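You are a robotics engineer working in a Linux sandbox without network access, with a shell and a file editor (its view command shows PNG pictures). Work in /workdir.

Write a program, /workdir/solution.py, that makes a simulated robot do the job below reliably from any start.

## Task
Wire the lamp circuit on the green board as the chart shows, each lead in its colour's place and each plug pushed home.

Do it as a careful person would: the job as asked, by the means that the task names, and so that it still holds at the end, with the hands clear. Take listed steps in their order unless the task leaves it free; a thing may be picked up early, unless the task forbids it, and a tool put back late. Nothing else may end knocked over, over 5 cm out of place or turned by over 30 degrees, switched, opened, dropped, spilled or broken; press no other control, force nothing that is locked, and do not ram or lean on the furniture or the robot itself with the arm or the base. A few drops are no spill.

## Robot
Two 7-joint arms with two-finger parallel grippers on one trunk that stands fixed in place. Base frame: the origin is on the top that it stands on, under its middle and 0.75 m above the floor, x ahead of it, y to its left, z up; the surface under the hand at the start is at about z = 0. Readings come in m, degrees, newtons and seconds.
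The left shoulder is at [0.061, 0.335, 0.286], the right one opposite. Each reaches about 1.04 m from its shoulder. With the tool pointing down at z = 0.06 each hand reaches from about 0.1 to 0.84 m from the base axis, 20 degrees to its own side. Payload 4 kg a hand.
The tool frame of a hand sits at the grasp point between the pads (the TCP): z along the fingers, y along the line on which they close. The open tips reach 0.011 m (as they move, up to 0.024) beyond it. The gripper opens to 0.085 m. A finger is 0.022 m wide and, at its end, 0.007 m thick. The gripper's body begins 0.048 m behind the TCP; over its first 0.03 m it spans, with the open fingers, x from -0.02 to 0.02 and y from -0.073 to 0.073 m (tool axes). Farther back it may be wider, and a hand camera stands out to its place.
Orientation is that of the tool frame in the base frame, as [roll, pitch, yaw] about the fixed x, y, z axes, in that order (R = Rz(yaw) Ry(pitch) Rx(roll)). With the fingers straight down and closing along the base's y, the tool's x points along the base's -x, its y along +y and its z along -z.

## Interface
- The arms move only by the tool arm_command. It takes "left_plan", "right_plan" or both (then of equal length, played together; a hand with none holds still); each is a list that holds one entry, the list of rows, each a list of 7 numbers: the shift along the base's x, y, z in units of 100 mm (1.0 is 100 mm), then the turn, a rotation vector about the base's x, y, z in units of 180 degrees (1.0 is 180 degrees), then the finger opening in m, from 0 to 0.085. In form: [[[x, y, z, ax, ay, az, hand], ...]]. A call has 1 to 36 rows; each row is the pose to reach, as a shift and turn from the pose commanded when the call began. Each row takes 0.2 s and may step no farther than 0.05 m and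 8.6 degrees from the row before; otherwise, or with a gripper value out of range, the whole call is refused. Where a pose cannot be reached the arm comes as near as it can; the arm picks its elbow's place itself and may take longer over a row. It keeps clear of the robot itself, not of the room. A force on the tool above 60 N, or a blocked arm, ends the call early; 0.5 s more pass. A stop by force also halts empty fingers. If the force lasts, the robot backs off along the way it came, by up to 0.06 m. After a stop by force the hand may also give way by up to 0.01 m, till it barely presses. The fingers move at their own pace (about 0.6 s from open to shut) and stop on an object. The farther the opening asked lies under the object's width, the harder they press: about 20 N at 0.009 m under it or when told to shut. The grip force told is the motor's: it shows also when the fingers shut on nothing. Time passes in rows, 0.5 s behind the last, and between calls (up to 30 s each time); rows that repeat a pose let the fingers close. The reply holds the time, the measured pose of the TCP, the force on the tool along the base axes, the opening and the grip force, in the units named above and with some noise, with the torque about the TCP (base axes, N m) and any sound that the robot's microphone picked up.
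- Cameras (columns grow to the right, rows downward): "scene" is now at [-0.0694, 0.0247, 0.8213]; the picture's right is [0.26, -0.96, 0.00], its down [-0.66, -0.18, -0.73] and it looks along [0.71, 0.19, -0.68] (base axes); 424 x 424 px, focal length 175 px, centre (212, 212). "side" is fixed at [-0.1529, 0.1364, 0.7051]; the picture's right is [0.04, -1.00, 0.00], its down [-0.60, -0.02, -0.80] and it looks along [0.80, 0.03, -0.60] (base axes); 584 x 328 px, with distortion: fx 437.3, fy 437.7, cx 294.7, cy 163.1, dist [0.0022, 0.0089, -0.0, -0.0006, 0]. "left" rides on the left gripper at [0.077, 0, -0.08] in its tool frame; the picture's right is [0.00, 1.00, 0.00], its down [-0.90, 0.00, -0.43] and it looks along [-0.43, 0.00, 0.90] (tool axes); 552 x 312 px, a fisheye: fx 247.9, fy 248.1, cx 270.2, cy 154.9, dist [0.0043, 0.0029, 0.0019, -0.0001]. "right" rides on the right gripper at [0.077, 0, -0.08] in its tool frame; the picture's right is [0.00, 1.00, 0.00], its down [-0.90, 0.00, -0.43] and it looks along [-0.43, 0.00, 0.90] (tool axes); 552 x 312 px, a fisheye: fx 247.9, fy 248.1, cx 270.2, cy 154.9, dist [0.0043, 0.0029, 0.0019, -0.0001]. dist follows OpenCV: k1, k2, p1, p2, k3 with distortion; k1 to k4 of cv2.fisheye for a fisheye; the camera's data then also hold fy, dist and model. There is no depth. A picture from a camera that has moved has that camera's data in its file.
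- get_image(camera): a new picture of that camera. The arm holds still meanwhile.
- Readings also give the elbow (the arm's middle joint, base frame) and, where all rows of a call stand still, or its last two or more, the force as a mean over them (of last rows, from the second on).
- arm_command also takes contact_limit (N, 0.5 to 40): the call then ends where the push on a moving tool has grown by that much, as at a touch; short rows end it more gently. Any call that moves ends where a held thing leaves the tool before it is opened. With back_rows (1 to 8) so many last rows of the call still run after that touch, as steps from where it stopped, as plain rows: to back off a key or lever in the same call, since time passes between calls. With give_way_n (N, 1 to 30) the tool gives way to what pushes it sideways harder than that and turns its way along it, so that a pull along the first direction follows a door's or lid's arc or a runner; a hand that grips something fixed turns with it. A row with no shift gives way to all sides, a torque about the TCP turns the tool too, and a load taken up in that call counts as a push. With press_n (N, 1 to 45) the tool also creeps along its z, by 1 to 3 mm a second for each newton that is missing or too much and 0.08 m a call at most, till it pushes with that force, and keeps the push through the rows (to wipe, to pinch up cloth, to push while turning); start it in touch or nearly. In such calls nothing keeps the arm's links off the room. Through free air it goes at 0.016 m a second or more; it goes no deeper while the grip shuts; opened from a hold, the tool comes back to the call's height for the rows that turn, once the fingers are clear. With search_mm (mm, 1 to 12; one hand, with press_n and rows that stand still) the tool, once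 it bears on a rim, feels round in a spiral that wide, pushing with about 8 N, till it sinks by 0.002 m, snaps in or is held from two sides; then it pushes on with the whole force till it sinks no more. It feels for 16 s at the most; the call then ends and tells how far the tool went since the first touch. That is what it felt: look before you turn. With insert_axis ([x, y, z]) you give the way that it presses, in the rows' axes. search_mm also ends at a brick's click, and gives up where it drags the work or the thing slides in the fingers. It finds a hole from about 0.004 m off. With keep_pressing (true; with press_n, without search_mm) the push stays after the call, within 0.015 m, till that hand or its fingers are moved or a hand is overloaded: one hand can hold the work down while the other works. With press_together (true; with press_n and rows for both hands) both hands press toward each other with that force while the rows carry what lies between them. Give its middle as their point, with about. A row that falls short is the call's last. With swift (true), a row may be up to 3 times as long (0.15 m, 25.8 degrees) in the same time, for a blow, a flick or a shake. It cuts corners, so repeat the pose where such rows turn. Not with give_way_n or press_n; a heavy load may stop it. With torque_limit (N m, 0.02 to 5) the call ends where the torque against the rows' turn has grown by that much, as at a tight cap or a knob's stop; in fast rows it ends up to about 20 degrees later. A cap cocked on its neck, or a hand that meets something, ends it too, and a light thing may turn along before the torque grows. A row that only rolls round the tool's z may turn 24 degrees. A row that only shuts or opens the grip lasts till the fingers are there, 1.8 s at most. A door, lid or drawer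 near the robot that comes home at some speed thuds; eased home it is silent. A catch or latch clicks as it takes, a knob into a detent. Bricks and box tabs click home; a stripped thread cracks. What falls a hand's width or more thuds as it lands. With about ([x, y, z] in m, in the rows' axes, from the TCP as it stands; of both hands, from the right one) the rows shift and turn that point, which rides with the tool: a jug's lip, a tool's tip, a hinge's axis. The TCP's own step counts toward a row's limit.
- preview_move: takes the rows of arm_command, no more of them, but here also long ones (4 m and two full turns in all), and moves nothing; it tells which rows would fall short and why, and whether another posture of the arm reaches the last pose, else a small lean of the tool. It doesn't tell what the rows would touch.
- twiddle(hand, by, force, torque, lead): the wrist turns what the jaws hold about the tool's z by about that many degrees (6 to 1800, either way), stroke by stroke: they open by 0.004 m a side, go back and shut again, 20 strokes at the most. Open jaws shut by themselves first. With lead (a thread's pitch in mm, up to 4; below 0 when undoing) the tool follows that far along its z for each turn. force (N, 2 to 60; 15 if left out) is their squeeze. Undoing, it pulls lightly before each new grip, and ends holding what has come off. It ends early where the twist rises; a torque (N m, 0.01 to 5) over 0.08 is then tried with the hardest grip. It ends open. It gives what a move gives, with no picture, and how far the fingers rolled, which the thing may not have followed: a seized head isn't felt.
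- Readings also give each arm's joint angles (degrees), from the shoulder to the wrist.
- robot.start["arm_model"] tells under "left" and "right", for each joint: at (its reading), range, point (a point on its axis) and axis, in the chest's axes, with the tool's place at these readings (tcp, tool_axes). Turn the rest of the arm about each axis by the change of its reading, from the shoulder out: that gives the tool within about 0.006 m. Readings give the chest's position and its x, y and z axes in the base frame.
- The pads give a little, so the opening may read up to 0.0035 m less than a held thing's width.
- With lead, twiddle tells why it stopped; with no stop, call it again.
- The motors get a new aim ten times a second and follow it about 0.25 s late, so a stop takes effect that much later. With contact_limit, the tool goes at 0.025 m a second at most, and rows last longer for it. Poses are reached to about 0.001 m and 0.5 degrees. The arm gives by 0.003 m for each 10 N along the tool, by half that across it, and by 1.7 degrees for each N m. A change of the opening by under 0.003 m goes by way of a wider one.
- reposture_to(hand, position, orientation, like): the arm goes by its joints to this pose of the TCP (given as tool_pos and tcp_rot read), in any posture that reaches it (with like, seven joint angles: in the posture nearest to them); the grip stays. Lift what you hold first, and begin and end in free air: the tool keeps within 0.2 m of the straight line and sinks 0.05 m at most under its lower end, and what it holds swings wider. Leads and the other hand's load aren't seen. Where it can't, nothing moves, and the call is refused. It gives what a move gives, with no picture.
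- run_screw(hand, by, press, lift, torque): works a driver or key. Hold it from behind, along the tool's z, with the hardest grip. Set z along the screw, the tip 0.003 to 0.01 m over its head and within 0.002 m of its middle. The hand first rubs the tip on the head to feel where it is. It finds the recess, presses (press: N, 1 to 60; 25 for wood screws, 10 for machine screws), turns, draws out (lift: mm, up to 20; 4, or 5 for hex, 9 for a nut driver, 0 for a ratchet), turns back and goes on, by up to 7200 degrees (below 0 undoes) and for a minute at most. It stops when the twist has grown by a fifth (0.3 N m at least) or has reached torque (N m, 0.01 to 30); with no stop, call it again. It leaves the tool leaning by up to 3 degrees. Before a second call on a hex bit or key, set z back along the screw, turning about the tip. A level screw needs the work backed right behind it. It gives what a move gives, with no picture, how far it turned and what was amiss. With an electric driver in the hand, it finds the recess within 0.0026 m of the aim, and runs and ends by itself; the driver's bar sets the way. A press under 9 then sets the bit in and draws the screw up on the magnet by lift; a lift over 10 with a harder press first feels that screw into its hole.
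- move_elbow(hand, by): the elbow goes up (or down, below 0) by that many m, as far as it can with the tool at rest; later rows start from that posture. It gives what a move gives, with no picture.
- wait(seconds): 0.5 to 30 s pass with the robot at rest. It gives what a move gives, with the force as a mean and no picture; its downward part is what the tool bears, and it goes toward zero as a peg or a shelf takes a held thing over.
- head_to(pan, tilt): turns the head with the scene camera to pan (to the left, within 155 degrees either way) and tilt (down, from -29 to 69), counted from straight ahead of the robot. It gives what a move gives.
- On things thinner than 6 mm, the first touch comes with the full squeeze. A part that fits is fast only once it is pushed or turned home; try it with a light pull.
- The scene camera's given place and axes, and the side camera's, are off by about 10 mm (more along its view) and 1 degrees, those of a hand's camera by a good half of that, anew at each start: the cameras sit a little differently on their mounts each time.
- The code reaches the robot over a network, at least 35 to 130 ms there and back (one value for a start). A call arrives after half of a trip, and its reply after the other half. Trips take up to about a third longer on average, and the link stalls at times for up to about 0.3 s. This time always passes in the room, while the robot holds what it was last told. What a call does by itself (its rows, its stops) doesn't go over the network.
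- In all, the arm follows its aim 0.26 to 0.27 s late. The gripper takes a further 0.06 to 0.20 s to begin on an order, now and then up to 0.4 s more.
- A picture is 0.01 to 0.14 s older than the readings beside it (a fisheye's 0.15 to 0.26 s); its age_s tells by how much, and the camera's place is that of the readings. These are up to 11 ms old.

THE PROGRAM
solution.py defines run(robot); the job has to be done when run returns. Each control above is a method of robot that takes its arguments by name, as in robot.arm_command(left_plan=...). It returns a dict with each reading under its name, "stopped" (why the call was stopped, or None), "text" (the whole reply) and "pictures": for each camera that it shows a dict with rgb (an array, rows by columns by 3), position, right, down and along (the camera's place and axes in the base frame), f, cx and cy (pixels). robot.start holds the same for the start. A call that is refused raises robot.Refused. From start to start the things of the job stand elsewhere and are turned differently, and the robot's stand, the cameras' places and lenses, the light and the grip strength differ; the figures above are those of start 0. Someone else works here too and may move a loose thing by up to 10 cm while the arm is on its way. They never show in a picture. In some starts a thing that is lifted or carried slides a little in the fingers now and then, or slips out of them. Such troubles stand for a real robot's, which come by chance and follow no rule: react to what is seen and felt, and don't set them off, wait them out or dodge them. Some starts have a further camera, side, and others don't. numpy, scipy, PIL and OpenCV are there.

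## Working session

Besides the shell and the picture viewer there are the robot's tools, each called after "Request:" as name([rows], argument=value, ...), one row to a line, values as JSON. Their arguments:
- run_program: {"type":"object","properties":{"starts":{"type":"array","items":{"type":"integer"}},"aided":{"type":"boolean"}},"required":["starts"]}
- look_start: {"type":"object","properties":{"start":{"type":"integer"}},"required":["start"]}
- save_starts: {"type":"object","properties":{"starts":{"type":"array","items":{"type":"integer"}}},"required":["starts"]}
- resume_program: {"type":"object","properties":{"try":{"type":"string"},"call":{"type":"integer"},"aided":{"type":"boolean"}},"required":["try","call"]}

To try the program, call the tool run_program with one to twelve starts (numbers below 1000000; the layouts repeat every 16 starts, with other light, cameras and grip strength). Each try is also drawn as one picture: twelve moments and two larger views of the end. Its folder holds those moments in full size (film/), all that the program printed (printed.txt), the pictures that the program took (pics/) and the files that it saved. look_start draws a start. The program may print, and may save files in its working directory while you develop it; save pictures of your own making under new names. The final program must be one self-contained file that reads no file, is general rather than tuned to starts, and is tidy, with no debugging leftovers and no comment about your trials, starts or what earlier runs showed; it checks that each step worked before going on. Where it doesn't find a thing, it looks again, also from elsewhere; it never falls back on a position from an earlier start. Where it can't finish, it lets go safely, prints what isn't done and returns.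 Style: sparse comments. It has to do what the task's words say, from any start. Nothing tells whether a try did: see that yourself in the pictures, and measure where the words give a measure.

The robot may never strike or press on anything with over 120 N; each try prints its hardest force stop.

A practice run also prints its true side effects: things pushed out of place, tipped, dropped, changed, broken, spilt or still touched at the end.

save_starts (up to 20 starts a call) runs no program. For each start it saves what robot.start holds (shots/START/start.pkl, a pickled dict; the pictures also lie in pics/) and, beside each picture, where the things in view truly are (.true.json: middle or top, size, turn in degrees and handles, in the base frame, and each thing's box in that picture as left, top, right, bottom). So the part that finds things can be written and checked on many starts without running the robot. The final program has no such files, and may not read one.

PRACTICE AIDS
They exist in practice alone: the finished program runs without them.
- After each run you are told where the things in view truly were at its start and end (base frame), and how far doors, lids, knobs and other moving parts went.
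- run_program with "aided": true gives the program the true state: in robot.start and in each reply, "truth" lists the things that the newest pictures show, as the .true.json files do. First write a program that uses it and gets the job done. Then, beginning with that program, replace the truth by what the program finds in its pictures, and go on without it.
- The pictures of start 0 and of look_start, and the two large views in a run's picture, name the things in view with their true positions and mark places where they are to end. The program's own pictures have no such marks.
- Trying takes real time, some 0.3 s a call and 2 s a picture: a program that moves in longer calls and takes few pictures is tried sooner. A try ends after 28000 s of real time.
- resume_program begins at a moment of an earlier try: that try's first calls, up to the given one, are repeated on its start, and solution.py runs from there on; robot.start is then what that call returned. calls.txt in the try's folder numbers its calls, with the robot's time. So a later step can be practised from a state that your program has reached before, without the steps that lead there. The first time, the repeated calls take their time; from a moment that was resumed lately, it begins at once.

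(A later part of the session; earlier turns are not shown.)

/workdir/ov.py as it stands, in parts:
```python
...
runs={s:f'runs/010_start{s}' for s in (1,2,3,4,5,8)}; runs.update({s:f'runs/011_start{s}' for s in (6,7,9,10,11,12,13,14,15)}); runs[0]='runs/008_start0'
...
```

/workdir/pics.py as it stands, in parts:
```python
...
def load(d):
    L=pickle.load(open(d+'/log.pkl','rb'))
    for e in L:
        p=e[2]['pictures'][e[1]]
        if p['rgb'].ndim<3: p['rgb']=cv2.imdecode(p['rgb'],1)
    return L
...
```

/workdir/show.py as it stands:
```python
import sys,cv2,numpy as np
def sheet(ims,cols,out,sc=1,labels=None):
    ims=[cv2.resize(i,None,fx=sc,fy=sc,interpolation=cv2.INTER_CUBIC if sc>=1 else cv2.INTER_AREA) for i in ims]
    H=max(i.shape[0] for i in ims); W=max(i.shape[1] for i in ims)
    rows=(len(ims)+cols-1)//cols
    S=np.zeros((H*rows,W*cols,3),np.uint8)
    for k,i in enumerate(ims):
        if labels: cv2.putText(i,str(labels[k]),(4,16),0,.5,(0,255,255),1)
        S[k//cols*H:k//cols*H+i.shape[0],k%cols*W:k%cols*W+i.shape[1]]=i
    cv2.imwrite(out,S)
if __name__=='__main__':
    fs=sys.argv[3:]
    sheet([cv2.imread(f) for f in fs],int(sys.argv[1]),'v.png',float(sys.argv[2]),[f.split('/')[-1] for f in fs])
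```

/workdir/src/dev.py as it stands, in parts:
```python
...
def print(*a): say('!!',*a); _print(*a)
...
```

```bash
cd /workdir && sed -n 1,420p src/e_job.py
```

```text
# ---------------------------------------------------------------- the job

GRIP_BACK = 0.021
PLUG_TURN = -95.0


def box_distance(points, low, high):
    q = np.maximum(np.asarray(low) - points, points - np.asarray(high))
    return np.linalg.norm(np.maximum(q, 0), axis=-1) + np.minimum(q.max(-1), 0)


def grasp_pose(plug, lean, skew=0.0, aside=0.0, depth=0.0056):
    """Place and angles of a hand that leans back over the wire by lean, its finger corners depth under the axis."""
    angles = (working_turn(azimuth(plug.axis) + skew), lean - plug.dip)
    corner = plug.at(GRIP_BACK) - depth * plug.R[:, 0] + aside * plug.R[:, 1]
    place = corner - attitude(*angles) @ FINGER_CORNER
    lowest = Frame(place, attitude(*angles)).out(gripper_points(0.02))[:, 2].min()
    return place + max(0.0, 0.0008 - lowest) * UP, angles


class Job:
    def __init__(self, robot):
        self.robot = robot
        self.hand = Hand(robot, "left")
        self.board = self.chart = self.held = None
        self.wiring, self.lying = {}, {}
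        self.filled, self.home, self.felt = set(), set(), set()
        self.side = PLUG_TURN
        self.mistaken = []
        self.room = BOARD_HALF[0] + 0.1

    def socket(self, name):
        return self.board.out([*SOCKETS[name], 0])

    def clearance(self, points, but=None):
        """How far points keep from the board, the chart and the plugs."""
        local = self.board.into(points)
        gaps = [box_distance(local, [*-BOARD_HALF, -1], [*BOARD_HALF, 0])]
        gaps += [box_distance(local, [x - a, y - b, -1], [x + a, y + b, h]) for x, y, a, b, h in PARTS]
        for x, y in (SOCKETS[name] for name in self.filled):
            gaps.append(box_distance(local, [x, y, -1], [x, y, SLEEVE]) - PLUG_R)
        for plug in (plug for plugs in self.lying.values() for plug in plugs):
            if but is None or np.linalg.norm(plug.middle - but.middle) > 0.015:
                gaps.append(box_distance(plug.into(points), [0, 0, -BODY], [0, 0, 0]) - PLUG_R + 0.003)
        if self.chart is not None:
            gaps.append(box_distance(self.chart.into(points), [-CHART_HALF, -0.175, -CHART_DEPTH], [CHART_HALF, 0.14, 0]) - 0.01)
        return np.min(gaps + [self.room - local[..., 0]], axis=0).min(-1)

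    def within_room(self, place, angles):
        """The pose, drawn back to where the table is known to be free: a wall may stand beyond the lamp's end."""
        farthest = self.board.into(Frame(place, attitude(*angles)).out(gripper_points(0.04)))[:, 0].max()
        return place - max(0.0, farthest + 0.02 - self.room) * self.board.R[:, 0], angles

    # ---- looking

    def vantage(self, local, turn, tilt):
        """A pose over the board, drawn towards the shoulder as far as the reach asks."""
        place, angles = self.board.out(local), (working_turn(self.board.yaw + turn), tilt)
        for _ in range(20):
            if self.hand.reaches(place, angles):
                break
            place = place + 0.012 * unit((self.hand.shoulder - place) * [1, 1, 0]) * np.sign(
                np.linalg.norm((self.hand.shoulder - place)[:2]) - 0.4)
        return place, angles

    def rise_to(self, place, angles, opening=0.085):
        """Up and out of the wires first, then over with the fingers down."""
        hand = self.hand
        here, (turn, tilt, _) = hand.tool.o, hand.angles
        if here[2] < 0.18:
            hand.go(self.within_room(np.r_[here[:2], 0.18], (turn, np.clip(tilt, -15, 15))))
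        if not hand.go((place, angles), opening=opening):
            hand.straighten()
            hand.go((place, angles))
        hand.straighten()

    def find_board(self):
        pictures = self.robot.start["pictures"]
        sights = [spot_board(View(pictures[name])) for name in ("left", "right") if name in pictures]
        for pan, tilt in ((None, None), (30, 50), (0, 55), (60, 50), (-30, 50)):
            if max((score for score, _ in sights), default=0) > 0.45:
                break
            if pan is not None:
                self.robot.head_to(pan=pan, tilt=tilt)
            sights.append(spot_board(View(self.robot.get_image(camera="scene")["pictures"]["scene"])))
        score, self.board = max(sights, key=lambda sight: sight[0])
        if score < 0.3:
            raise Trouble("the board is not to be seen")

    def follow_board(self, view, enough=0.5):
        """The board as this view shows it, also if it has been moved; None if it does not."""
        board, _, met = fit_board([view], self.board, self.hand.mount, False, (5, 3, 2, 2))
        if met < enough:
            score, guess = spot_board(view, self.board)
            if guess is None:
                return None
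            board, _, met = fit_board([view], guess, self.hand.mount, False, (10, 6, 3, 2, 2))
        note("board", board.o, board.yaw, met)
        return board if met >= enough else None

    def survey(self):
        """See the board from all round, which also tells how the hand's camera really sits."""
        hand = self.hand
        tour = [((0, -0.1, 0.26), 90, 5), ((0.1, -0.1, 0.19), 0, 8), ((0, -0.13, 0.15), -90, 5), ((0.03, -0.15, 0.12), -150, -8)]
        for _ in range(3):
            views, boards = [], []
            for stop in tour:
                hand.go(self.vantage(*stop), opening=0.085)
                view = hand.look()
                score, guess = spot_board(view, self.board)
                if score < 0.3:
                    score, guess = spot_board(view)
                if score >= 0.3:
                    views.append(view)
                    boards.append(guess)
                    self.board = guess
            if len(views) >= 3 and np.ptp([board.o for board in boards], axis=0).max() < 0.03:
                board, mount, met = fit_board(views, self.board, np.zeros(6), True, (12, 8, 5, 3, 2, 2))
                each = [fit_board([view], board, mount, False, (3, 2)) for view in views]
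                note("survey", board.o, board.yaw, mount, met, [(np.round((b.o - board.o) * 1e3, 2), round(m, 2)) for b, _, m in each])
                if all(m > 0.5 and np.linalg.norm(b.o - board.o) < 0.001 for b, _, m in each):
                    self.board, hand.mount = board, mount
                    return
            tour.reverse()
        raise Trouble("the board could not be measured")

    def read_chart(self):
        dots = {}
        for x, z, tilt in ((0, 0.25, -24), (-0.08, 0.22, -30), (0.08, 0.22, -30), (-0.16, 0.27, -22), (0.16, 0.27, -22), (0, 0.3, -12)):
            self.hand.go(self.vantage((x, -0.06, z), -90, tilt), opening=0.085)
            view = self.hand.look()
            drawing = spot_chart(view, self.board)
            if drawing is None:
                continue
            self.chart = drawing
            dots.update(read_dots(view, drawing))
            note("chart", drawing.o, dots)
            if sorted(dots.values()) == sorted(2 * COLOURS):
                self.wiring = dots
                return
        raise Trouble("the chart could not be read")

    def is_loose(self, view, plug):
        """False for what only looks like a lying plug: print, parts of the board, and plugs in sockets."""
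        ray = at_height(view, plug.middle, np.arange(PLUG_R, 0.3, 0.004))
        local = self.board.into(ray)
        columns = [(*SOCKETS[name], SLEEVE + 0.01) for name in self.filled] + [(*PARTS[2][:2], PARTS[2][4])]
        if any(box_distance(local, [x, y, 0], [x, y, h]).min() < 0.01 for x, y, h in columns):
            return False
        if self.chart is not None:
            if box_distance(self.chart.into(ray), [-CHART_HALF, -0.165, -0.1], [CHART_HALF, 0.14, 0]).min() < 0.002:
                return False
        over_board = (abs(self.board.into(at_height(view, plug.middle, BOARD_TOP))[:2]) < BOARD_HALF).all()
        return over_board == (plug.middle[2] > BOARD_TOP)

    def loose_plugs(self, view, colour, centre, half_x, half_y):
        """The loose plugs of a colour round a centre, the surest first."""
        found = [sight for z in (PLUG_R, BOARD_TOP + PLUG_R)
                 for sight in spot_plugs(view, colour, Frame([*centre[:2], z], self.board.R), half_x, half_y)]
        plugs = []
        for score, plug in sorted(found, key=lambda sight: -sight[0]):
            if score > 0.62 and self.is_loose(view, plug) and all(
                    np.linalg.norm(plug.middle - other.at(BODY * 0.8)) > 0.03 for other in plugs):
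                note("  seen", colour, round(score, 2), self.board.into(plug.middle).round(3), round(wrap(azimuth(plug.axis) - self.board.yaw)))
                plugs.append(plug)
        return plugs

    def open_sockets(self, colour):
        return [name for name in SOCKETS if self.wiring[name] == colour and name not in self.filled]

    def overview(self, wanted):
        """Find the board and the loose plugs; looks from further places until one of the wanted colour shows."""
        for stop in (((0, -0.17, 0.28), -90, 3), ((-0.18, -0.1, 0.22), -100, 0), ((0.16, -0.08, 0.2), -80, 0),
                     ((0, -0.02, 0.24), -90, 0), ((0, -0.2, 0.2), -170, 0), ((0.05, -0.18, 0.22), 0, 5)):
            self.rise_to(*self.vantage(*stop))
            view = self.hand.look()
            board = self.follow_board(view)
            if board is None:
                continue
            self.board = board
            for colour in COLOURS:
                plugs = self.loose_plugs(view, colour, board.out([0, -0.12, 0]), 0.5, 0.32) if self.open_sockets(colour) else []
                plugs = [p for p in plugs if all(np.linalg.norm(p.middle - m) > 0.015 for m in self.mistaken)]
                self.lying[colour] = plugs[:len(self.open_sockets(colour))]
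                self.room = max([self.room] + [board.into(plug.middle)[0] + 0.065 for plug in self.lying[colour]])
            if self.lying[wanted]:
                return
        self.mistaken = []
        raise Trouble(f"no loose {wanted} plug is to be seen")

    # ---- picking up

    def plan_grasp(self, plug, crowded=False):
        """The best grasp from which the plug can be set upright: cost, place, angles, opening; None if there is none."""
        best = None
        for lean in (50, 45, 40, 55):
            for skew in (0, 8, -8, 16, -16, 24, -24):
                for opening, aside in ((0.03, 0), (0.023, 0), (0.026, 0.003), (0.026, -0.003)):
                    cost = abs(lean - 50) / 10 + abs(skew) / 8 + (opening < 0.03) * (-0.3 if crowded else 0.3) + abs(aside) * 150
                    if best is not None and cost > best[0]:
                        continue
                    place, angles = grasp_pose(plug, lean, skew, aside, 0.0026 if crowded else 0.0056)
                    if not (self.hand.reaches(place, angles) and self.hand.reaches(place + 0.06 * UP, angles)):
                        continue
                    gap = self.clearance(Frame(place, attitude(*angles)).out(gripper_points(opening)), plug)
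                    gap += 0.005 * (plug.middle[2] > BOARD_TOP)
                    cost += max(0.0, 0.005 - gap) * 600
                    if gap > 0.0005 and (best is None or cost < best[0]):
                        best = (cost, place, angles, opening)
        return best

    def choose(self, colour):
        """Which plug to take and its socket, so that the lead's other end is dragged least."""
        plugs, sockets = self.lying[colour], self.open_sockets(colour)
        options = []
        for plug in plugs:
            grasp = self.plan_grasp(plug)
            for name in sockets:
                cost = 0.05 if grasp is None else 0.005 * grasp[0]
                cost += 0.5 * np.linalg.norm(plug.middle - self.socket(name))
                for other, rest in ((o, r) for o in plugs for r in sockets if o is not plug and r != name):
                    cost += 0.5 * np.linalg.norm(other.middle - self.socket(rest))
                    cost += 0.5 * abs(np.linalg.norm(other.middle - self.socket(name)) - 0.27)
                options.append((cost, plug, name))
        return min(options, key=lambda option: option[0])[1:]

    def close_view(self, plug, eyes):
        """Look at a plug, ahead of the fingers, from the first of these (aside, height) that the arm can take."""
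        hand = self.hand
        turn = working_turn(azimuth(plug.axis))
        for angles in ((turn, 28), (turn, 14), (np.clip(turn, -150, 100), 5), (PLUG_TURN, 5)):
            for aside, height in eyes:
                eye = plug.middle + aside * plug.R[:, 1] + height * (UP - np.tan(np.radians(angles[1] - 19)) * heading(angles[0]))
                place = eye - attitude(*angles) @ CAMERA_AT
                points = Frame(place, attitude(*angles)).out(gripper_points(0.04))
                if hand.reaches(place, angles) and self.clearance(points) > 0.015:
                    stops = [(place, angles)]
                    if abs(angles[0] - hand.angles[0]) > 25:
                        upright = next((p for p in (place, (place + hand.tool.o) / 2) if hand.reaches(p, (angles[0], 5))), hand.tool.o)
                        stops.insert(0, self.within_room(np.r_[upright[:2], max(upright[2], 0.2)], (angles[0], 5)))
                    hand.must_go(*stops, opening=0.04)
                    return hand.look()
        raise Trouble("the plug is out of reach")

    def measure(self, colour, rough):
        """The pose of a loose plug from two close views, and whether another lead lies against it."""
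        out = np.sign(rough.R[:, 1] @ -self.board.R[:, 1]) or 1.0
        first = self.close_view(rough, [(0.11 * out, 0.2), (0.07 * out, 0.21), (-0.09 * out, 0.23), (0.05 * out, 0.25)])
        plugs = self.loose_plugs(first, colour, rough.middle, 0.14, 0.14)
        if not plugs:
            self.mistaken.append(rough.middle)
            raise Trouble(f"the {colour} plug is not where it seemed to be")
        seen = min(plugs, key=lambda plug: np.linalg.norm(plug.middle - rough.middle))
        side = np.sign((first.camera.o - seen.middle) @ seen.R[:, 1])
        second = self.close_view(seen, [(-0.05 * side, 0.18), (-0.05 * side, 0.21), (-0.02 * side, 0.2), (-0.04 * side, 0.25)])
        score, plug = cross_bearings(first, second, colour, seen)
        plug, met = fit_plug([first, second], colour, plug, [0.003, 0.003, 0.005, 0.1, 0.1])
        note("measured", round(score, 2), round(met, 2), plug.at(0.0135), plug.dip, truth=colour)
        if score < 0.6 or met < 0.6:
            raise Trouble(f"two views of the {colour} plug do not agree")
        rest = PLUG_R + BODY / 2 * abs(plug.axis[2])
        if plug.middle[2] < rest + 0.002:
            axis = plug.axis if abs(plug.dip) > 3 else heading(azimuth(plug.axis))
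            plug = Plug.pointing(np.r_[plug.middle[:2], PLUG_R + BODY / 2 * abs(axis[2])] + BODY / 2 * axis, axis)
        beside = np.array([plug.at(back) + side * aside * plug.R[:, 1] - 0.0045 * UP for back in np.arange(0.012, 0.034, 0.003)
                           for side in (-1, 1) for aside in np.arange(0.006, 0.025, 0.002)])
        crowded = any((second.sample(second.share(other), beside) > 0.5).sum() > 1 for other in COLOURS if other != colour)
        return Plug.pointing(plug.o, plug.axis), crowded

    def pick(self, colour, rough):
        hand = self.hand
        plug, crowded = self.measure(colour, rough)
        self.lying[colour] = [other for other in self.lying[colour] if other is not rough]
        grasp = self.plan_grasp(plug, crowded)
        if grasp is None:
            raise Trouble(f"the {colour} plug cannot be gripped where it lies")
        _, place, angles, opening = grasp
        note("grasp", grasp, crowded)
        hand.must_go((place + 0.05 * UP, angles), opening=opening)
        hand.must_go((place + 0.018 * UP, angles), pace=0.5)
        view = hand.look()
        again, met = fit_plug([view], colour, plug, [0.0001, 0.003, 0.003, 0.1, 0.002])
        note("again", (again.o - plug.o) * 1e3, met)
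        if met < 0.55 or np.linalg.norm(again.middle - plug.middle) > 0.004:
            raise Trouble(f"the {colour} plug has moved")
        hand.slide_to(place + (again.middle - plug.middle) * [1, 1, 0], step=0.004)
        if hand.force[2] > 2 or hand.reply["stopped"]:
            hand.slide_to(hand.tool.o + 0.0005 * UP)
        width = hand.grip(0.0)
        self.held = again.inside(hand.tool)
        centre = self.held.at(GRIP_BACK) * [1, 0, 1]
        axis = unit(self.held.axis * [1, 0, 1])
        self.held = Plug.pointing(centre + GRIP_BACK * axis, axis, np.array([0.0, 1.0, 0.0]))
        self.origin = hand.tool.o, hand.angles
        if not 0.0105 < width < 0.0148:
            raise Trouble(f"the fingers shut to {width * 1000:.0f} mm, not on the plug alone")
        hand.slide_to(hand.tool.o + 0.03 * UP)
        self.check_hold(colour)

    def check_hold(self, colour):
        """See how the plug sits in the fingers now; gives the view."""
        hand = self.hand
        if hand.read("grip_width") < 0.009:
            self.held = None
            raise Trouble(f"the {colour} plug slipped out")
        view = hand.look()
        plug = self.held.carried_by(hand.tool)
        score, slide = slide_plug(view, colour, plug, np.arange(-0.014, 0.0141, 0.0005))
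        plug, met = fit_plug([view], colour, plug.nudged([0, 0, slide, 0, 0, 0]), [0.0001, 0.001, 0.004, 0.03, 0.002], (3, 2, 1.5))
        before, self.held = self.held, plug.inside(hand.tool)
        note("hold", round(score, 2), round(met, 2), (before.into(self.held.o) * 1e3).round(2), plug.at(0.0125), plug.dip, truth=colour)
        if score < 0.5 or met < 0.3:
            raise Trouble(f"the {colour} plug does not sit right in the fingers")
        return view

    def put_down(self):
        """Lay the held plug back where it was taken, or just open, and draw back."""
        hand = self.hand
        if self.held is not None and hand.read("grip_width") > 0.002:
            place, angles = self.origin
            if np.linalg.norm(hand.tool.o - place) > 0.05:
                hand.slide_to(hand.tool.o + max(0.0, 0.13 - hand.tool.o[2]) * UP, step=0.02)
                hand.go((hand.tool.o, (hand.angles[0], 0)), (place + 0.1 * UP, (angles[0], 0)), (place + 0.05 * UP, angles))
            hand.slide_to(place + 0.002 * UP, step=0.004, contact_limit=8)
        self.held = None
        if hand.opening < 0.02:
            hand.grip(0.026)
        if hand.tool.o[2] < 0.12:
            hand.slide_to(hand.tool.o - 0.04 * hand.tool.R[:, 2])

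    # ---- plugging in

    def best_turn(self, name, point, tilt):
        """The side from which to bring a point of the tool to a socket, clear of the plugs round it."""
        options = []
        for turn in PLUG_TURN + np.arange(-50, 71, 5):
            home = self.socket(name) - attitude(turn, tilt) @ point
            if all(self.hand.reaches(home + z * UP + b * heading(turn), (turn, tilt)) for z, b in ((0, 0), (0.07, 0), (0.09, 0.06))):
                lane = Frame.level(*self.socket(name), turn)
                gap = min([0.05] + [box_distance(lane.into(self.socket(other)), [-0.015, 0, 0], [0.11, 0, 0])
                                    for other in self.filled - {name}])
                options.append((abs(turn - PLUG_TURN) / 3000 - gap, turn))
        if not options:
            raise Trouble(f"socket {name} is out of reach")
        return min(options)[1]

    def upright(self, name, tip_height, back=0.0):
        """Place and angles that hold the plug upright with its tip over a socket, or back from there."""
        tilt = -np.degrees(np.arctan2(self.held.axis[0], self.held.axis[2]))
        tip = self.socket(name) + tip_height * UP + back * heading(self.side)
        return tip - attitude(self.side, tilt) @ self.held.at(-PIN), (self.side, tilt)

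    def carry(self, colour, name):
        hand = self.hand
        self.side = self.best_turn(name, self.held.o, self.upright(name, 0)[1][1])
        place, angles = self.upright(name, 0.065, 0.06)
        here, turn = hand.tool.o, hand.angles[0]
        lifted = np.r_[here[:2] + 0.35 * (place - here)[:2], max(0.12, here[2])]
        nearly = np.r_[here[:2] + 0.8 * (place - here)[:2], place[2]]
        stops = [(here + 0.03 * UP, hand.angles), self.within_room(lifted, (turn, 5)), (nearly, (angles[0], -10)), (place, angles)]
        if not hand.go(*stops, pace=0.8) and hand.read("grip_width") > 0.009:
            raise Trouble(hand.reply["stopped"] or "the hand fell short of the socket")
        for tip_height, back in ((0.022, 0.035), (0.008, 0.0)):
            view = self.check_hold(colour)
            self.aim_at(view, name)
            hand.go(self.upright(name, tip_height, back), pace=0.5)

    def aim_at(self, view, name):
        """Bring the board's place up to date from a low view, which tells left and right better than distance."""
        board = self.follow_board(view, 0.35)
        if board is None:
            raise Trouble("the board is not where it was")
        off = board.out([*SOCKETS[name], 0]) - self.socket(name)
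        across = self.hand.tool.R[:, 1]
        note("aim", (off @ across * 1e3).round(2), (off @ np.cross(UP, across) * 1e3).round(2))
        self.board = board if np.linalg.norm(off) > 0.003 else Frame(self.board.o + (off @ across) * across * [1, 1, 0], self.board.R)

    def tip(self):
        return self.hand.tool.out(self.held.at(-PIN))

    def tip_to(self, place, **options):
        return self.hand.slide_to(place - self.hand.tool.R @ self.held.at(-PIN), **options)

    def enter(self, colour, name):
        """Feel the pin into the hole."""
        hand = self.hand
        self.aim_at(self.check_hold(colour), name)
        ahead, across = heading(hand.angles[0]), heading(hand.angles[0] + 90)
        for a, b in ((0, 0), (1, 0), (-1, 0), (2, 0), (-2, 0), (0, 1), (0, -1), (3, 0), (-3, 0)):
            spot = self.socket(name) + 0.002 * (a * ahead + b * across)
            self.tip_to(spot + 0.003 * UP)
            for _ in range(2):
                self.tip_to(spot - 0.004 * UP, step=0.001, contact_limit=3.5)
                depth = BOARD_TOP - self.tip()[2]
                note("poke", (a, b), ((self.tip() - self.socket(name)) * 1e3).round(2), hand.force, truth=colour)
                if depth > 0.002:
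                    return
            hand.slide_to(hand.tool.o + 0.004 * UP)
            self.check_hold(colour)
        raise Trouble(f"the pin did not find socket {name}")

    def press(self, travel, force):
        """Push down till the plug snaps home or the force is reached; tells whether it snapped."""
        hand = self.hand
        hand.heard = ""
        hand.slide_to(hand.tool.o - travel * UP, step=0.0012, contact_limit=force)
        note("pressed", (hand.force), hand.heard)
        if hand.force[2] > 3:
            hand.slide_to(hand.tool.o)
        return "snap" in hand.heard

    def standing(self, view, name):
        """How far the plug in a socket seems to stand proud, and whether the view is clear enough to tell."""
        colour = self.wiring[name]
        front = not (colour == "red" and name in RED_RINGS)
        plug = Plug.pointing(self.socket(name), -UP, self.board.R[:, 0])
        score, slide = slide_plug(view, colour, plug, np.arange(-PIN, 0.002, 0.0005), front)
        plug, met = fit_plug([view], colour, plug.nudged([0, 0, slide, 0, 0, 0]), [0.0003, 0.0003, 0.002, 0.03, 0.03], (2, 1.5), front)
        note("stands", name, round(score, 2), round(met, 2), ((plug.o - self.socket(name)) * 1e3).round(1), truth=colour)
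        return plug.o[2] - BOARD_TOP, score > 0.65 and met > (0.55 if front else 0.8)
```

```bash
cd /workdir && sed -n 421,900p src/e_job.py
```

```text
    def let_go(self):
        hand = self.hand
        hand.grip(0.026)
        self.held = None
        hand.slide_to(hand.tool.o - 0.04 * hand.tool.R[:, 2])

    def insert(self, colour, name):
        self.enter(colour, name)
        self.filled.add(name)
        if self.press(self.tip()[2] - BOARD_TOP + PIN + 0.008, 15):
            self.home.add(name)
        note("front", (self.tip() + PIN * UP - self.socket(name)) * 1e3)
        self.let_go()

    def push_home(self, name):
        """Take the plug in a socket by its sleeve, and push on its shoulder."""
        hand = self.hand
        corner, tilt = FINGER_CORNER * [-1, 1, 1], -42
        turn = self.best_turn(name, corner + [0.018, 0, 0.02], tilt)

        def pose(height, back):
            return self.socket(name) + height * UP - attitude(turn, tilt) @ (corner + [0, 0, back]), (turn, tilt)

        if np.linalg.norm(hand.tool.o - pose(NECK, 0.04)[0]) > 0.06:
            self.rise_to(pose(0.12, 0.08)[0], (turn, -10), 0.026)
            hand.must_go(pose(NECK, 0.09))
        hand.must_go(pose(NECK, 0.035), opening=0.026)
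        view = hand.look()
        self.aim_at(view, name)
        height = NECK + np.clip(self.standing(view, name)[0], 0.001, 0.009)
        self.felt.add(name)
        for _ in range(4):
            hand.go(pose(height, 0), pace=0.4)
            width = hand.grip(0.0)
            note("neck width", width)
            if width < 0.002:
                self.filled.discard(name)
                break
            if 0.0045 < width < 0.0095:
                snapped = self.press(height - NECK + 0.012, 22)
                note("corner", hand.tool.out(corner)[2] - BOARD_TOP)
                if snapped or hand.tool.out(corner)[2] - BOARD_TOP < NECK + 0.001:
                    self.home.add(name)
                break
            height += 0.004 if width > 0.007 else -0.005
            hand.grip(0.026)
        self.let_go()
        if name not in self.home:
            raise Trouble(f"no plug could be pushed home in socket {name}")

    def inspect(self):
        """Look at the sockets from low down; a plug that is not seen to be home has to be felt."""
        doubtful = self.home - self.felt
        for x, turn in ((-0.18, -125), (0.05, -105), (-0.07, -105), (0.02, -140), (-0.16, -90), (0.13, -85)):
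            if not doubtful:
                break
            self.rise_to(*self.vantage((x, -0.17, 0.13), turn, -28))
            view = self.hand.look()
            self.board = self.follow_board(view) or self.board
            sights = {name: self.standing(view, name) for name in doubtful}
            doubtful -= {name for name, (gap, clear) in sights.items() if clear and gap < 0.0025}
        self.home -= doubtful
        return not doubtful

    def step(self, colour):
        proud = [name for name in self.filled - self.home if self.wiring[name] == colour]
        if proud:
            note("== push", proud[0])
            return self.push_home(proud[0])
        self.overview(colour)
        plug, name = self.choose(colour)
        note("== take", colour, self.board.into(plug.middle).round(3), "to", name)
        self.pick(colour, plug)
        self.felt.clear()
        self.carry(colour, name)
        self.insert(colour, name)

    def work(self):
        Hand(self.robot, "right").go((np.array([0.36, -0.33, 0.3]), (180, 0)))
        self.find_board()
        self.survey()
        self.read_chart()
        ends = {colour: [name for name in SOCKETS if self.wiring[name] == colour] for colour in COLOURS}
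        order = sorted(COLOURS, key=lambda colour: np.linalg.norm(np.subtract(*(SOCKETS[name] for name in ends[colour]))))
        failures = dict.fromkeys(order, 0)
        for _ in range(30):
            left = [colour for colour in order if not self.home.issuperset(ends[colour]) and failures[colour] < 8]
            if not left:
                if self.inspect() or max(failures.values()) >= 8:
                    break
                continue
            colour = min(left, key=lambda colour: failures[colour] // 3)
            try:
                self.step(colour)
            except (Trouble, self.robot.Refused) as trouble:
                print(f"Trying again: {trouble}.")
                failures[colour] += 1
                self.put_down()
        self.rise_to(*self.vantage((0, -0.17, 0.28), -90, 3))
        self.hand.look()


def run(robot):
    job = Job(robot)
    try:
        job.work()
    except (Trouble, robot.Refused) as trouble:
        print(f"Stopped: {trouble}.")
        job.put_down()
    missing = [name for name in SOCKETS if name not in job.home]
    print(f"Not done: no plug is home in {', '.join(missing)}." if missing else "All six plugs are home.")
```

```bash
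cd /workdir && cat src/exp3.py; cat nn.sh; cat ov.py; cat pics.py; ls runs | tail -30; ls
```

```text
def run(robot):
    robot=Spy(robot)
    try: exp(robot)
    finally: dump()
def exp(robot):
    L=Hand(robot,'left'); L.turn=-95; L.opening=0.; L.look()
    S=np.array([0.57361441,0.44464599,0.032]); held=np.array([0.00254834,-0.00120651,0.03966627])
    def front(): return L.tool.out(held)-S
    f,l=heading(-95),heading(-5)
    L.shift(-.012*f+.0145*UP-front())
    for i in range(14):
        L.shift(-.001*UP,rest=3); print('T',(front()*1e3).round(1),L.read('mean force'),L.read('finger_force'),L.read('grip_width'),L.read('torque'))
        if i%3==2: L.look(); print('T',true('blue plug')[-1])
        if L.read('mean force')[2]>28: break
    L.shift(.02*UP); L.look()
    L.go((L.tool.o+.08*UP,(-60,0)),(np.array([.69,.44,.1]),(50,30)),(np.array([.668,.434,.035]),(50,50))); L.grip(.03); L.shift(.06*UP)
    for w,t in ((.03,50),(.013,50),(.013,0)):
        L.go((np.array([.72,.42,.05]),(50,t)),opening=w); L.look(); L.shift((.031-L.tool.o[2])*UP)
        for i in range(14):
            L.shift(-.001*UP,rest=3); print('T',w,t,L.tool.o,L.read('mean force'))
            if L.read('mean force')[2]>5: break
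        L.shift(.03*UP)
# notes without the routine lines
grep -v -e '^  seen' -e '^board' -e '^aim' -e '^hold' -e '^again' -e '^chart' -e '^survey' $1/notes.txt | awk '/^   #/{ if ($0 ~ /pic/) {p=$NF; next}; if ($0 !~ /stopped|reach|heard/) next} {print "["p"]", $0}' | cut -c1-${2:-200}
import sys
from solution import *
from pics import load
from show import sheet
from builtins import print
import re
ims=[];lab=[]
runs={s:f'runs/010_start{s}' for s in (1,2,3,4,5,8)}; runs.update({s:f'runs/011_start{s}' for s in (6,7,9,10,11,12,13,14,15)}); runs[0]='runs/008_start0'
def first_overview(d):
    N=open(d+'/notes.txt').read().split('\n')
    k=[i for i,l in enumerate(N) if l.startswith('board')][0]
    return int(N[k-1].split()[-1])
if __name__=='__main__':
  for s in sorted(runs):
    L=load(runs[s]); n,cam,r,sn=L[first_overview(runs[s])]
    v=View(r['pictures'][cam],sn['mount']); b=Frame(*sn['board'])
    xs=np.arange(-.4,.36,.0013); ys=np.arange(0.0,-.33,-.0013)
    im=v.unroll(v.rgb,Frame([*b.o[:2],0.002],b.R),xs,ys)
    im=(255*(im[:,:,::-1]/255)**.7).astype(np.uint8).copy()
    ims.append(im); lab.append(str(s))
  sheet(ims,3,'v.png',1,lab)
import sys,pickle,cv2,numpy as np
from show import sheet
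def load(d):
    L=pickle.load(open(d+'/log.pkl','rb'))
    for e in L:
        p=e[2]['pictures'][e[1]]
        if p['rgb'].ndim<3: p['rgb']=cv2.imdecode(p['rgb'],1)
    return L
if __name__=='__main__':
    C={}; ims=[]; d=None; lab=[]
    for a in sys.argv[3:]:
        if '/' in a: d=a; C[d]=load(d); continue
        e=C[d][int(a)]; ims.append((255*(e[2]['pictures'][e[1]]['rgb'][:,:,::-1]/255)**.75).astype(np.uint8)); lab.append(d.split('start')[-1]+':'+a)
    sheet(ims,int(sys.argv[1]),'v.png',float(sys.argv[2]),lab)
002_start0
003_start0
003_start7
004_start0
005_start0
006_start0
007_start0
007_start4
008_start0
009_start0
010_start1
010_start2
010_start3
010_start4
010_start5
010_start8
011_start10
011_start11
011_start12
011_start13
011_start14
011_start15
011_start6
011_start7
011_start9
base.py
bundle.py
cam.py
exp1.py
exp2.py
hold.py
m_left.png
m_right.png
m_scene.png
mk.sh
mont.py
nn.sh
ov.py
pics
pics.py
runs
shots
show.py
solution.py
src
start0
t1.py
t2.py
t3.py
t4.py
tr.py
v.png
v2.png
zoom.py
```

View /workdir/v.png

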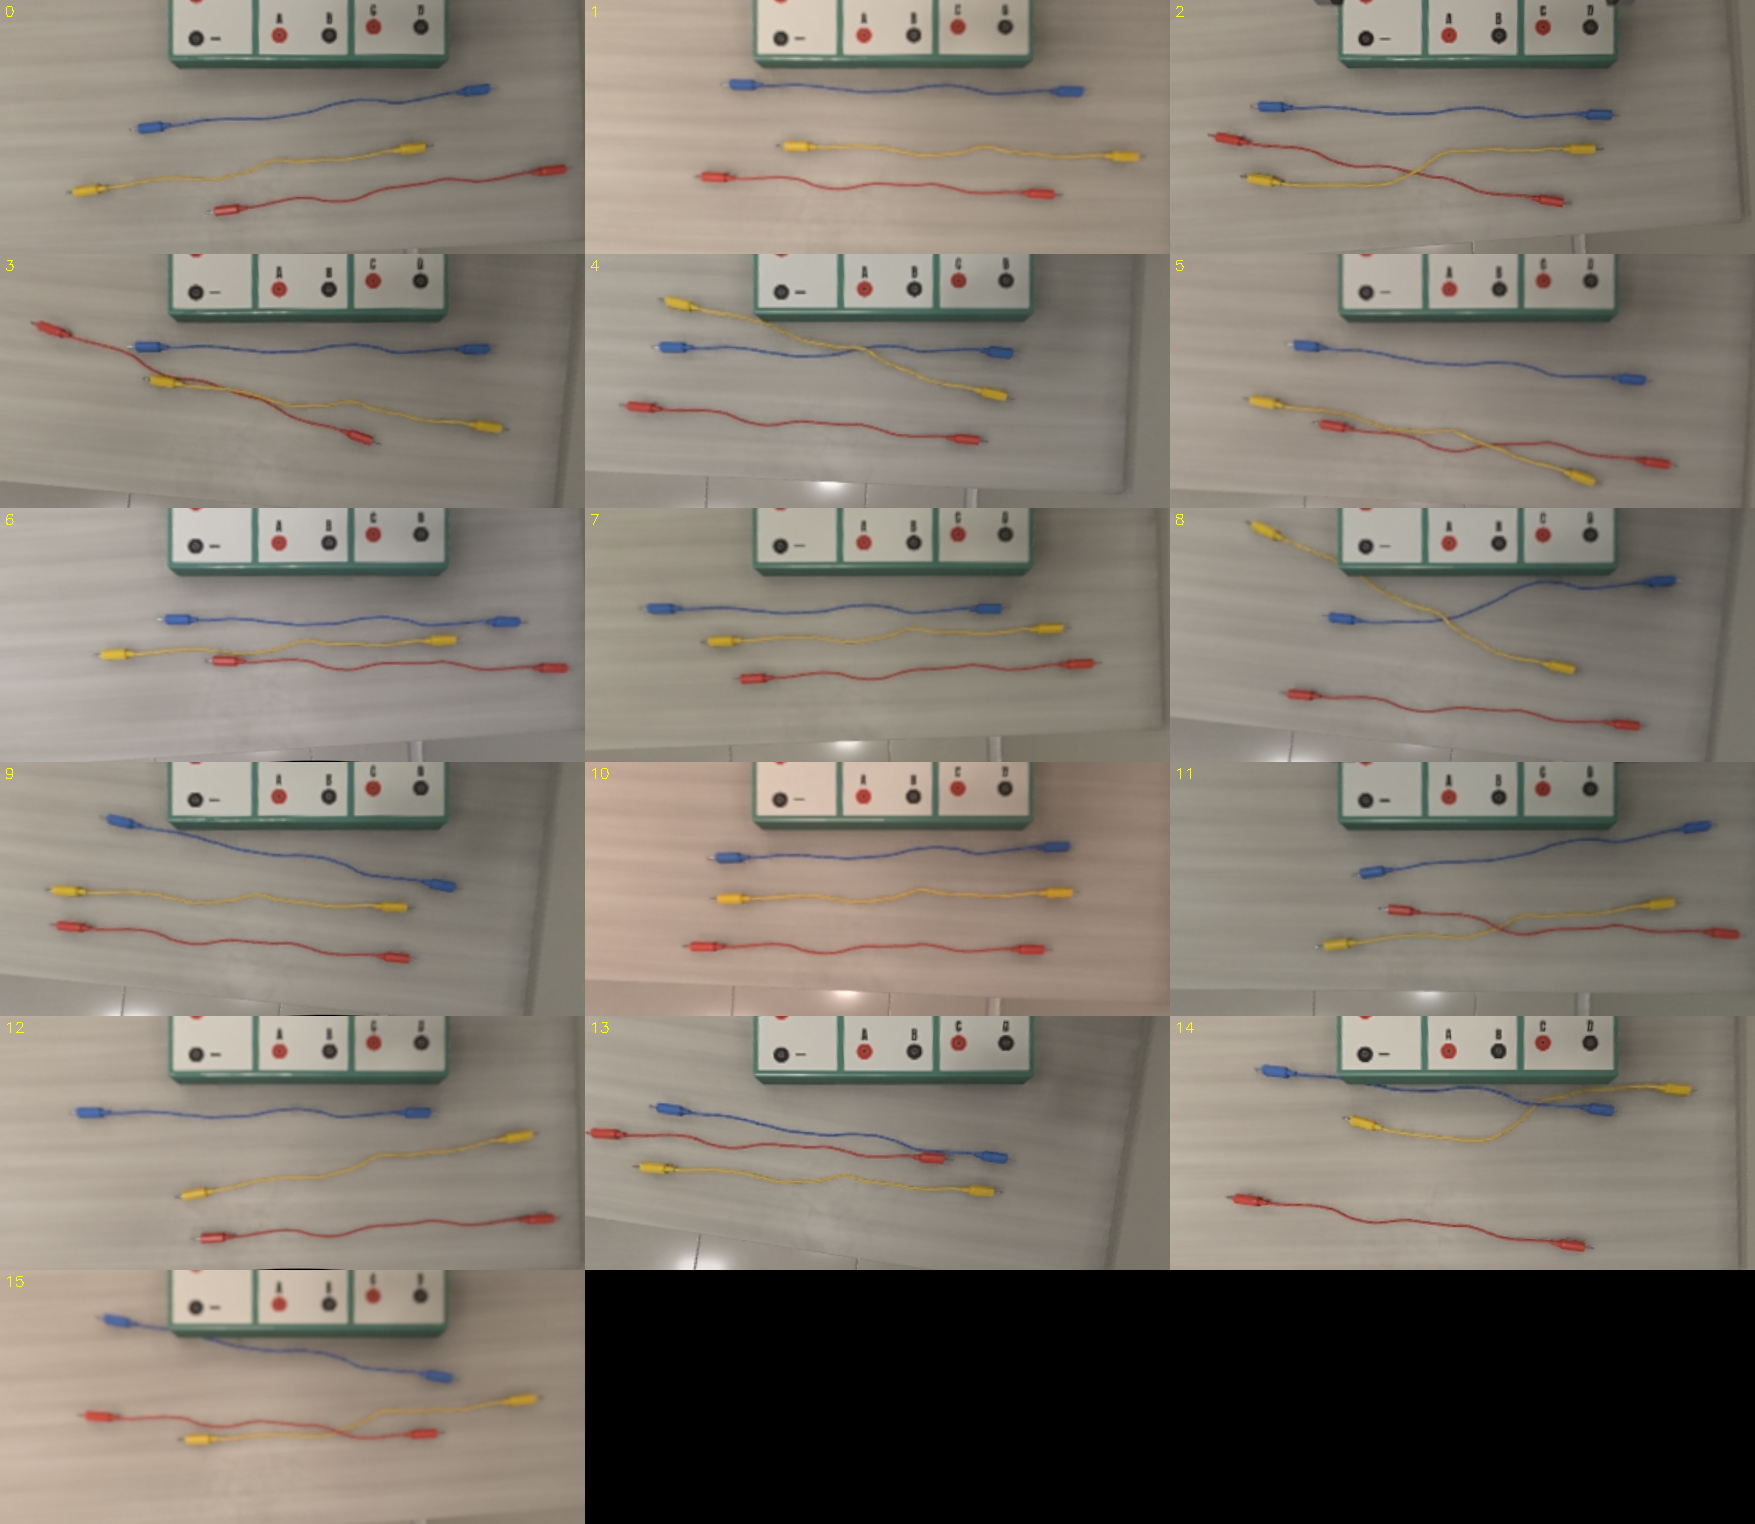

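```bash
cd /workdir && cat > tb.py <<'E'
import sys
from pics import load
from ov import runs
for s in sorted(runs):
    L=load(runs[s])
    for e in L[:1]:
        for t in e[2].get('truth',[]):
            if 'board' in t['name']: print(s,t)
E
python3 tb.py 2>&1 | cut -c1-260; sed -n 1,200p runs/010_start4/notes.txt | grep -n -A28 '== take' | head -70 | cut -c1-220
```

```text
0 {'name': 'circuit board', 'centre': [0.44, 0.39, 0.033], 'size': [0.34, 0.18, 0.066], 'yaw': 42.0, 'tilt': 0, 'foot_top_z': [0.0, 0.066]}
1 {'name': 'circuit board', 'centre': [0.478, 0.443, 0.033], 'size': [0.34, 0.18, 0.066], 'yaw': 46.0, 'tilt': 0, 'foot_top_z': [0.0, 0.066]}
2 {'name': 'circuit board', 'centre': [0.542, 0.471, 0.033], 'size': [0.34, 0.18, 0.066], 'yaw': 41.0, 'tilt': 0, 'foot_top_z': [0.0, 0.066]}
3 {'name': 'circuit board', 'centre': [0.44, 0.392, 0.033], 'size': [0.34, 0.18, 0.066], 'yaw': 50.0, 'tilt': 0, 'foot_top_z': [0.0, 0.066]}
4 {'name': 'circuit board', 'centre': [0.488, 0.396, 0.033], 'size': [0.34, 0.18, 0.066], 'yaw': 48.0, 'tilt': 0, 'foot_top_z': [0.0, 0.066]}
5 {'name': 'circuit board', 'centre': [0.435, 0.381, 0.033], 'size': [0.34, 0.18, 0.066], 'yaw': 48.0, 'tilt': 0, 'foot_top_z': [0.0, 0.066]}
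6 {'name': 'circuit board', 'centre': [0.451, 0.377, 0.033], 'size': [0.34, 0.18, 0.066], 'yaw': 41.0, 'tilt': 0, 'foot_top_z': [0.0, 0.066]}
7 {'name': 'circuit board', 'centre': [0.537, 0.448, 0.033], 'size': [0.34, 0.18, 0.066], 'yaw': 43.0, 'tilt': 0, 'foot_top_z': [0.0, 0.066]}
8 {'name': 'circuit board', 'centre': [0.534, 0.465, 0.033], 'size': [0.34, 0.18, 0.066], 'yaw': 51.0, 'tilt': 0, 'foot_top_z': [0.0, 0.066]}
9 {'name': 'circuit board', 'centre': [0.546, 0.478, 0.033], 'size': [0.34, 0.18, 0.066], 'yaw': 51.0, 'tilt': 0, 'foot_top_z': [0.0, 0.066]}
10 {'name': 'circuit board', 'centre': [0.511, 0.42, 0.033], 'size': [0.34, 0.18, 0.066], 'yaw': 48.0, 'tilt': 0, 'foot_top_z': [0.0, 0.066]}
11 {'name': 'circuit board', 'centre': [0.512, 0.42, 0.033], 'size': [0.34, 0.18, 0.066], 'yaw': 46.0, 'tilt': 0, 'foot_top_z': [0.0, 0.066]}
12 {'name': 'circuit board', 'centre': [0.437, 0.403, 0.033], 'size': [0.34, 0.18, 0.066], 'yaw': 43.0, 'tilt': 0, 'foot_top_z': [0.0, 0.066]}
13 {'name': 'circuit board', 'centre': [0.538, 0.403, 0.033], 'size': [0.34, 0.18, 0.066], 'yaw': 54.0, 'tilt': 0, 'foot_top_z': [0.0, 0.066]}
14 {'name': 'circuit board', 'centre': [0.513, 0.481, 0.033], 'size': [0.34, 0.18, 0.066], 'yaw': 44.0, 'tilt': 0, 'foot_top_z': [0.0, 0.066]}
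15 {'name': 'circuit board', 'centre': [0.487, 0.444, 0.033], 'size': [0.34, 0.18, 0.066], 'yaw': 41.0, 'tilt': 0, 'foot_top_z': [0.0, 0.066]}
23:== take yellow [ 0.133 -0.183 -0.026] to C 
24-   #14 44.2 arm_ l  [0.7259, 0.2452, 0.097] [35 28  0] F [-0.11, 0.22, -0.13] w 0.0395 0.1 q [ 22  50   9  78  26  38 -70]  
25-   #15 pic left 6
26-  seen yellow 1.0 [ 0.132 -0.183 -0.026] -13 
27-   #16 46.9 arm_ l  [0.6336, 0.3782, 0.0798] [35 28  0] F [0.25, 0.09, -0.38] w 0.0395 0.1 q [ 13  40  14 104  30  16 -67]  
28-   #17 pic left 7
29-measured 1.0 1.0 [0.7114 0.3691 0.007 ] -0.2822 [([0.35, 0.148, 0.006], 90), ([0.711, 0.37, 0.006], 90)]
30-grasp (0.0, array([0.6956, 0.3584, 0.0249]), (34.17479140777971, 50.0), 0.03) False 
31-   #18 49.5 arm_ l  [0.6952, 0.3574, 0.0739] [34 50  1] F [0.26, -0.15, 0.5] w 0.0297 0.1 q [ 47  62  53 107  24  -6 -86]  
32-   #19 51.3 arm_ l  [0.6951, 0.3579, 0.0436] [34 50  0] F [-0.02, -0.27, -0.08] w 0.0297 0.0 q [ 46  66  53 107  21  -9 -87]  
33-   #20 pic left 8
34-again [-0.0006  0.2043  0.0052] 1.0 
35-   #21 53.5 arm_ l  [0.695, 0.3604, 0.024] [34 50  0] F [-0.17, -0.17, -0.1] w 0.0297 0.0 q [ 46  70  54 106  22 -11 -90]  
36-   #22 55.3 arm_ l  [0.695, 0.3603, 0.0242] [34 50  0] F [0.15, 0.08, 0.26] w 0.0128 34.3 q [ 46  70  54 106  22 -11 -90]  
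37-   #23 56.9 arm_ l  [0.6951, 0.3607, 0.0539] [34 50  0] F [-0.49, -0.45, -0.05] w 0.0128 34.1 q [ 46  65  54 107  24  -9 -88]  
38-   #24 pic left 9
39-hold 0.78 0.76 [ 0.    0.09 -0.01] [0.7121 0.3714 0.0358] 0.1036 [([0.35, 0.148, 0.006], 90), ([0.711, 0.371, 0.036], 90)]
40-   #25 62.7 arm_ l  [0.6218, 0.3488, 0.1318] [-33  -3   0] F [0.0, -0.5, -0.2] w 0.0128 33.8 q [-16  48 -30  72  25  69  18]  
41-   #26 67.5 arm_ l  [0.5715, 0.3421, 0.1434] [-95 -40   0] F [-0.02, 0.03, -0.15] w 0.0128 34.0 q [  5  48 -27  86  57  80  41]  
42-   #27 pic left 10
43-hold 0.89 0.61 [-0.   -0.39 -0.23] [0.5736 0.3605 0.1247] 89.3103 [([0.35, 0.148, 0.006], 90), ([0.573, 0.36, 0.125], 2)]
44-board [0.4884 0.3973 0.032 ] 47.5668 0.928 
45-aim -0.12 -0.79 
46-   #28 69.8 arm_ l  [0.5724, 0.3675, 0.0983] [-95 -40   0] F [-0.28, 0.4, -0.28] w 0.0128 34.1 q [  3  51 -26  90  61  74  37]  
47-   #29 pic left 11
48-hold 0.85 0.59 [ 0.   -0.43 -0.13] [0.575  0.3855 0.0796] 88.3351 [([0.35, 0.148, 0.006], 90), ([0.574, 0.385, 0.08], 2)]
49-board [0.4882 0.397  0.032 ] 47.566 0.9375 
50-aim 0.16 -0.42 
51-   #30 72.0 arm_ l  [0.5731, 0.4026, 0.0858] [-95 -40   0] F [-0.33, -0.61, -0.58] w 0.0128 33.9 q [ -1  51 -24  92  64  70  38]  
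--
91:== take yellow [-0.281 -0.066 -0.026] to B 
92-   #50 110.8 arm_ l  [0.465, 0.1004, 0.0974] [-140   28    0] F [-0.06, -0.07, -0.4] w 0.0394 0.1 q [-15  62 -61  85  27  68  96]  
93-   #51 pic left 16
94-  seen yellow 1.0 [-0.279 -0.066 -0.026] 167 
95-   #52 113.3 arm_ l  [0.37, 0.2247, 0.0797] [-145   28    0] F [-0.12, 0.3, 0.29] w 0.0394 0.1 q [-35  58 -63 108  30  61 105]  
96-   #53 pic left 17
97-measured 1.0 1.0 [0.3513 0.148  0.007 ] -0.244 [([0.35, 0.148, 0.006], 90), ([0.577, 0.42, 0.045], 1)]
98-grasp (0.5, array([0.3653, 0.1576, 0.0258]), (-145.35559890794633, 45.0), 0.03) False 
99-   #54 115.8 arm_ l  [0.3648, 0.1593, 0.0756] [-145   45    0] F [-0.01, -0.08, -0.04] w 0.0295 0.1 q [-29  70 -63  97  22  69 108]  
100-   #55 117.6 arm_ l  [0.3645, 0.1572, 0.044] [-145   45    0] F [0.01, 0.45, -0.27] w 0.0295 0.1 q [-28  73 -61  97  24  66 109]  
101-   #56 pic left 18
102-again [-0.1901  0.161   0.0019] 1.0 
103-   #57 119.8 arm_ l  [0.3648, 0.1582, 0.0254] [-145   45    0] F [-0.06, 0.13, 0.06] w 0.0295 0.1 q [-27  75 -60  97  25  65 109]  
104-   #58 121.7 arm_ l  [0.3648, 0.1582, 0.0255] [-145   45    0] F [0.15, 0.1, -0.01] w 0.0128 33.4 q [-27  75 -60  97  25  65 109]  
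105-   #59 123.4 arm_ l  [0.3678, 0.1595, 0.055] [-145   45    0] F [4.21, 3.56, -2.49] w 0.0128 33.5 q [-28  72 -62  97  24  67 108]  
106-   #60 pic left 19
107-hold 0.79 0.67 [0.   0.   0.15] [0.3529 0.1488 0.0357] 0.406 [([0.353, 0.149, 0.036], 90), ([0.577, 0.42, 0.045], 1)]
108-   #61 129.0 arm_ l  [0.5278, 0.2772, 0.1403] [-96 -29   0] F [-1.5, -7.0, -8.0] w 0.0128 34.1 q [  6  42 -30  92  48  73  40]  
109-   #62 130.8 arm_ l  [0.5427, 0.2893, 0.1398] [-95 -44   0] F [-0.53, -7.45, -7.28] w 0.0128 34.5 q [ 15  49 -24  87  55  83  34]  
110-!! Trying again: the hand fell short of the socket.
111-   #63 132.2 arm_ l  [0.5435, 0.2862, 0.1397] [-95 -45   0] F [0.36, -3.91, -4.07] w 0.0128 34.0 q [ 16  49 -24  87  55  84  34]  
112-   #64 135.5 arm_ l  [0.4529, 0.2214, 0.1335] [-121   -1    0] F [0.2, 1.7, 0.6] w 0.0002 27.2 q [-19  37 -52 108  36  54  71] stopped in row 14 (left hand): the held thing left the tool; the commanded pose is now th
113-   #65 140.9 arm_ l {'contact_limit': 8} [0.3975, 0.1823, 0.0679] [-121   -1    0] F [0.8, 0.8, 0.3] w 0.0002 27.8 q [ -7  39 -44 119  44  40  54]  
114-   #66 144.8 arm_ l {'contact_limit': 8} [0.364, 0.1594, 0.0285] [-121   -1    0] F [0.02, -0.15, -0.01] w 0.0002 27.0 q [  4  41 -37 124  51  32  42]  
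115-   #67 146.4 arm_ l  [0.364, 0.1593, 0.0285] [-121   -1    0] F [-0.05, -0.07, 0.12] w 0.0258 0.1 q [  4  41 -37 124  51  32  42]  
116-   #68 148.4 arm_ l  [0.3645, 0.1593, 0.068] [-121   -1    0] F [-0.15, 0.43, 0.36] w 0.0258 0.1 q [ -1  37 -44 122  44  38  48]  
117-   #69 150.4 arm_ l  [0.3646, 0.1579, 0.1786] [-121   -1    0] F [0.2, 0.07, 0.26] w 0.0258 0.2 q [-13  26 -59 114  28  56  62]  
118-   #70 154.4 arm_ l  [0.6135, 0.2841, 0.3132] [-42   3   0] F [0.03, -0.05, 0.01] w 0.0853 0.2 q [-13  37 -35  59  19  87  26]  
119-   #71 157.0 repo l  [0.6138, 0.2841, 0.3132] [-42   3   0] F [0.4, -0.3, 0.3] w 0.0853 0.1 q [ 6 33  5 60 -5 85 41]  
--
128:== take yellow [-0.183  0.043 -0.026] to B 
129-   #73 165.7 arm_ l  [0.4002, 0.1668, 0.1199] [-150    5    0] F [0.02, -0.01, -0.32] w 0.0395 0.1 q [  7  28 -21 112   8  45 119]  
130-   #74 pic left 21
131-  seen yellow 0.71 [-0.178 -0.022 -0.026] 96 
132-  seen yellow 0.71 [-0.178 -0.072 -0.026] -89 
133-  seen yellow 0.63 [-0.181  0.039 -0.026] -74 
134-   #75 171.6 arm_ l  [0.3996, 0.3078, 0.1708] [-10  11   0] F [-0.5, -0.1, -1.0] w 0.0395 0.1 q [ 10   8   9 128  -5  32  13]  
135-   #76 172.8 arm_ l  [0.3989, 0.3082, 0.1606] [-10  14   0] F [0.08, 0.01, -0.26] w 0.0395 0.1 q [  9   9   9 131  -7  27  15]  
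136-   #77 pic left 22
137-measured 0.65 0.37 [0.4276 0.2636 0.0035] 20.9861 [([0.424, 0.26, 0.008], 86), ([0.616, 0.455, 0.045], 3)]
```

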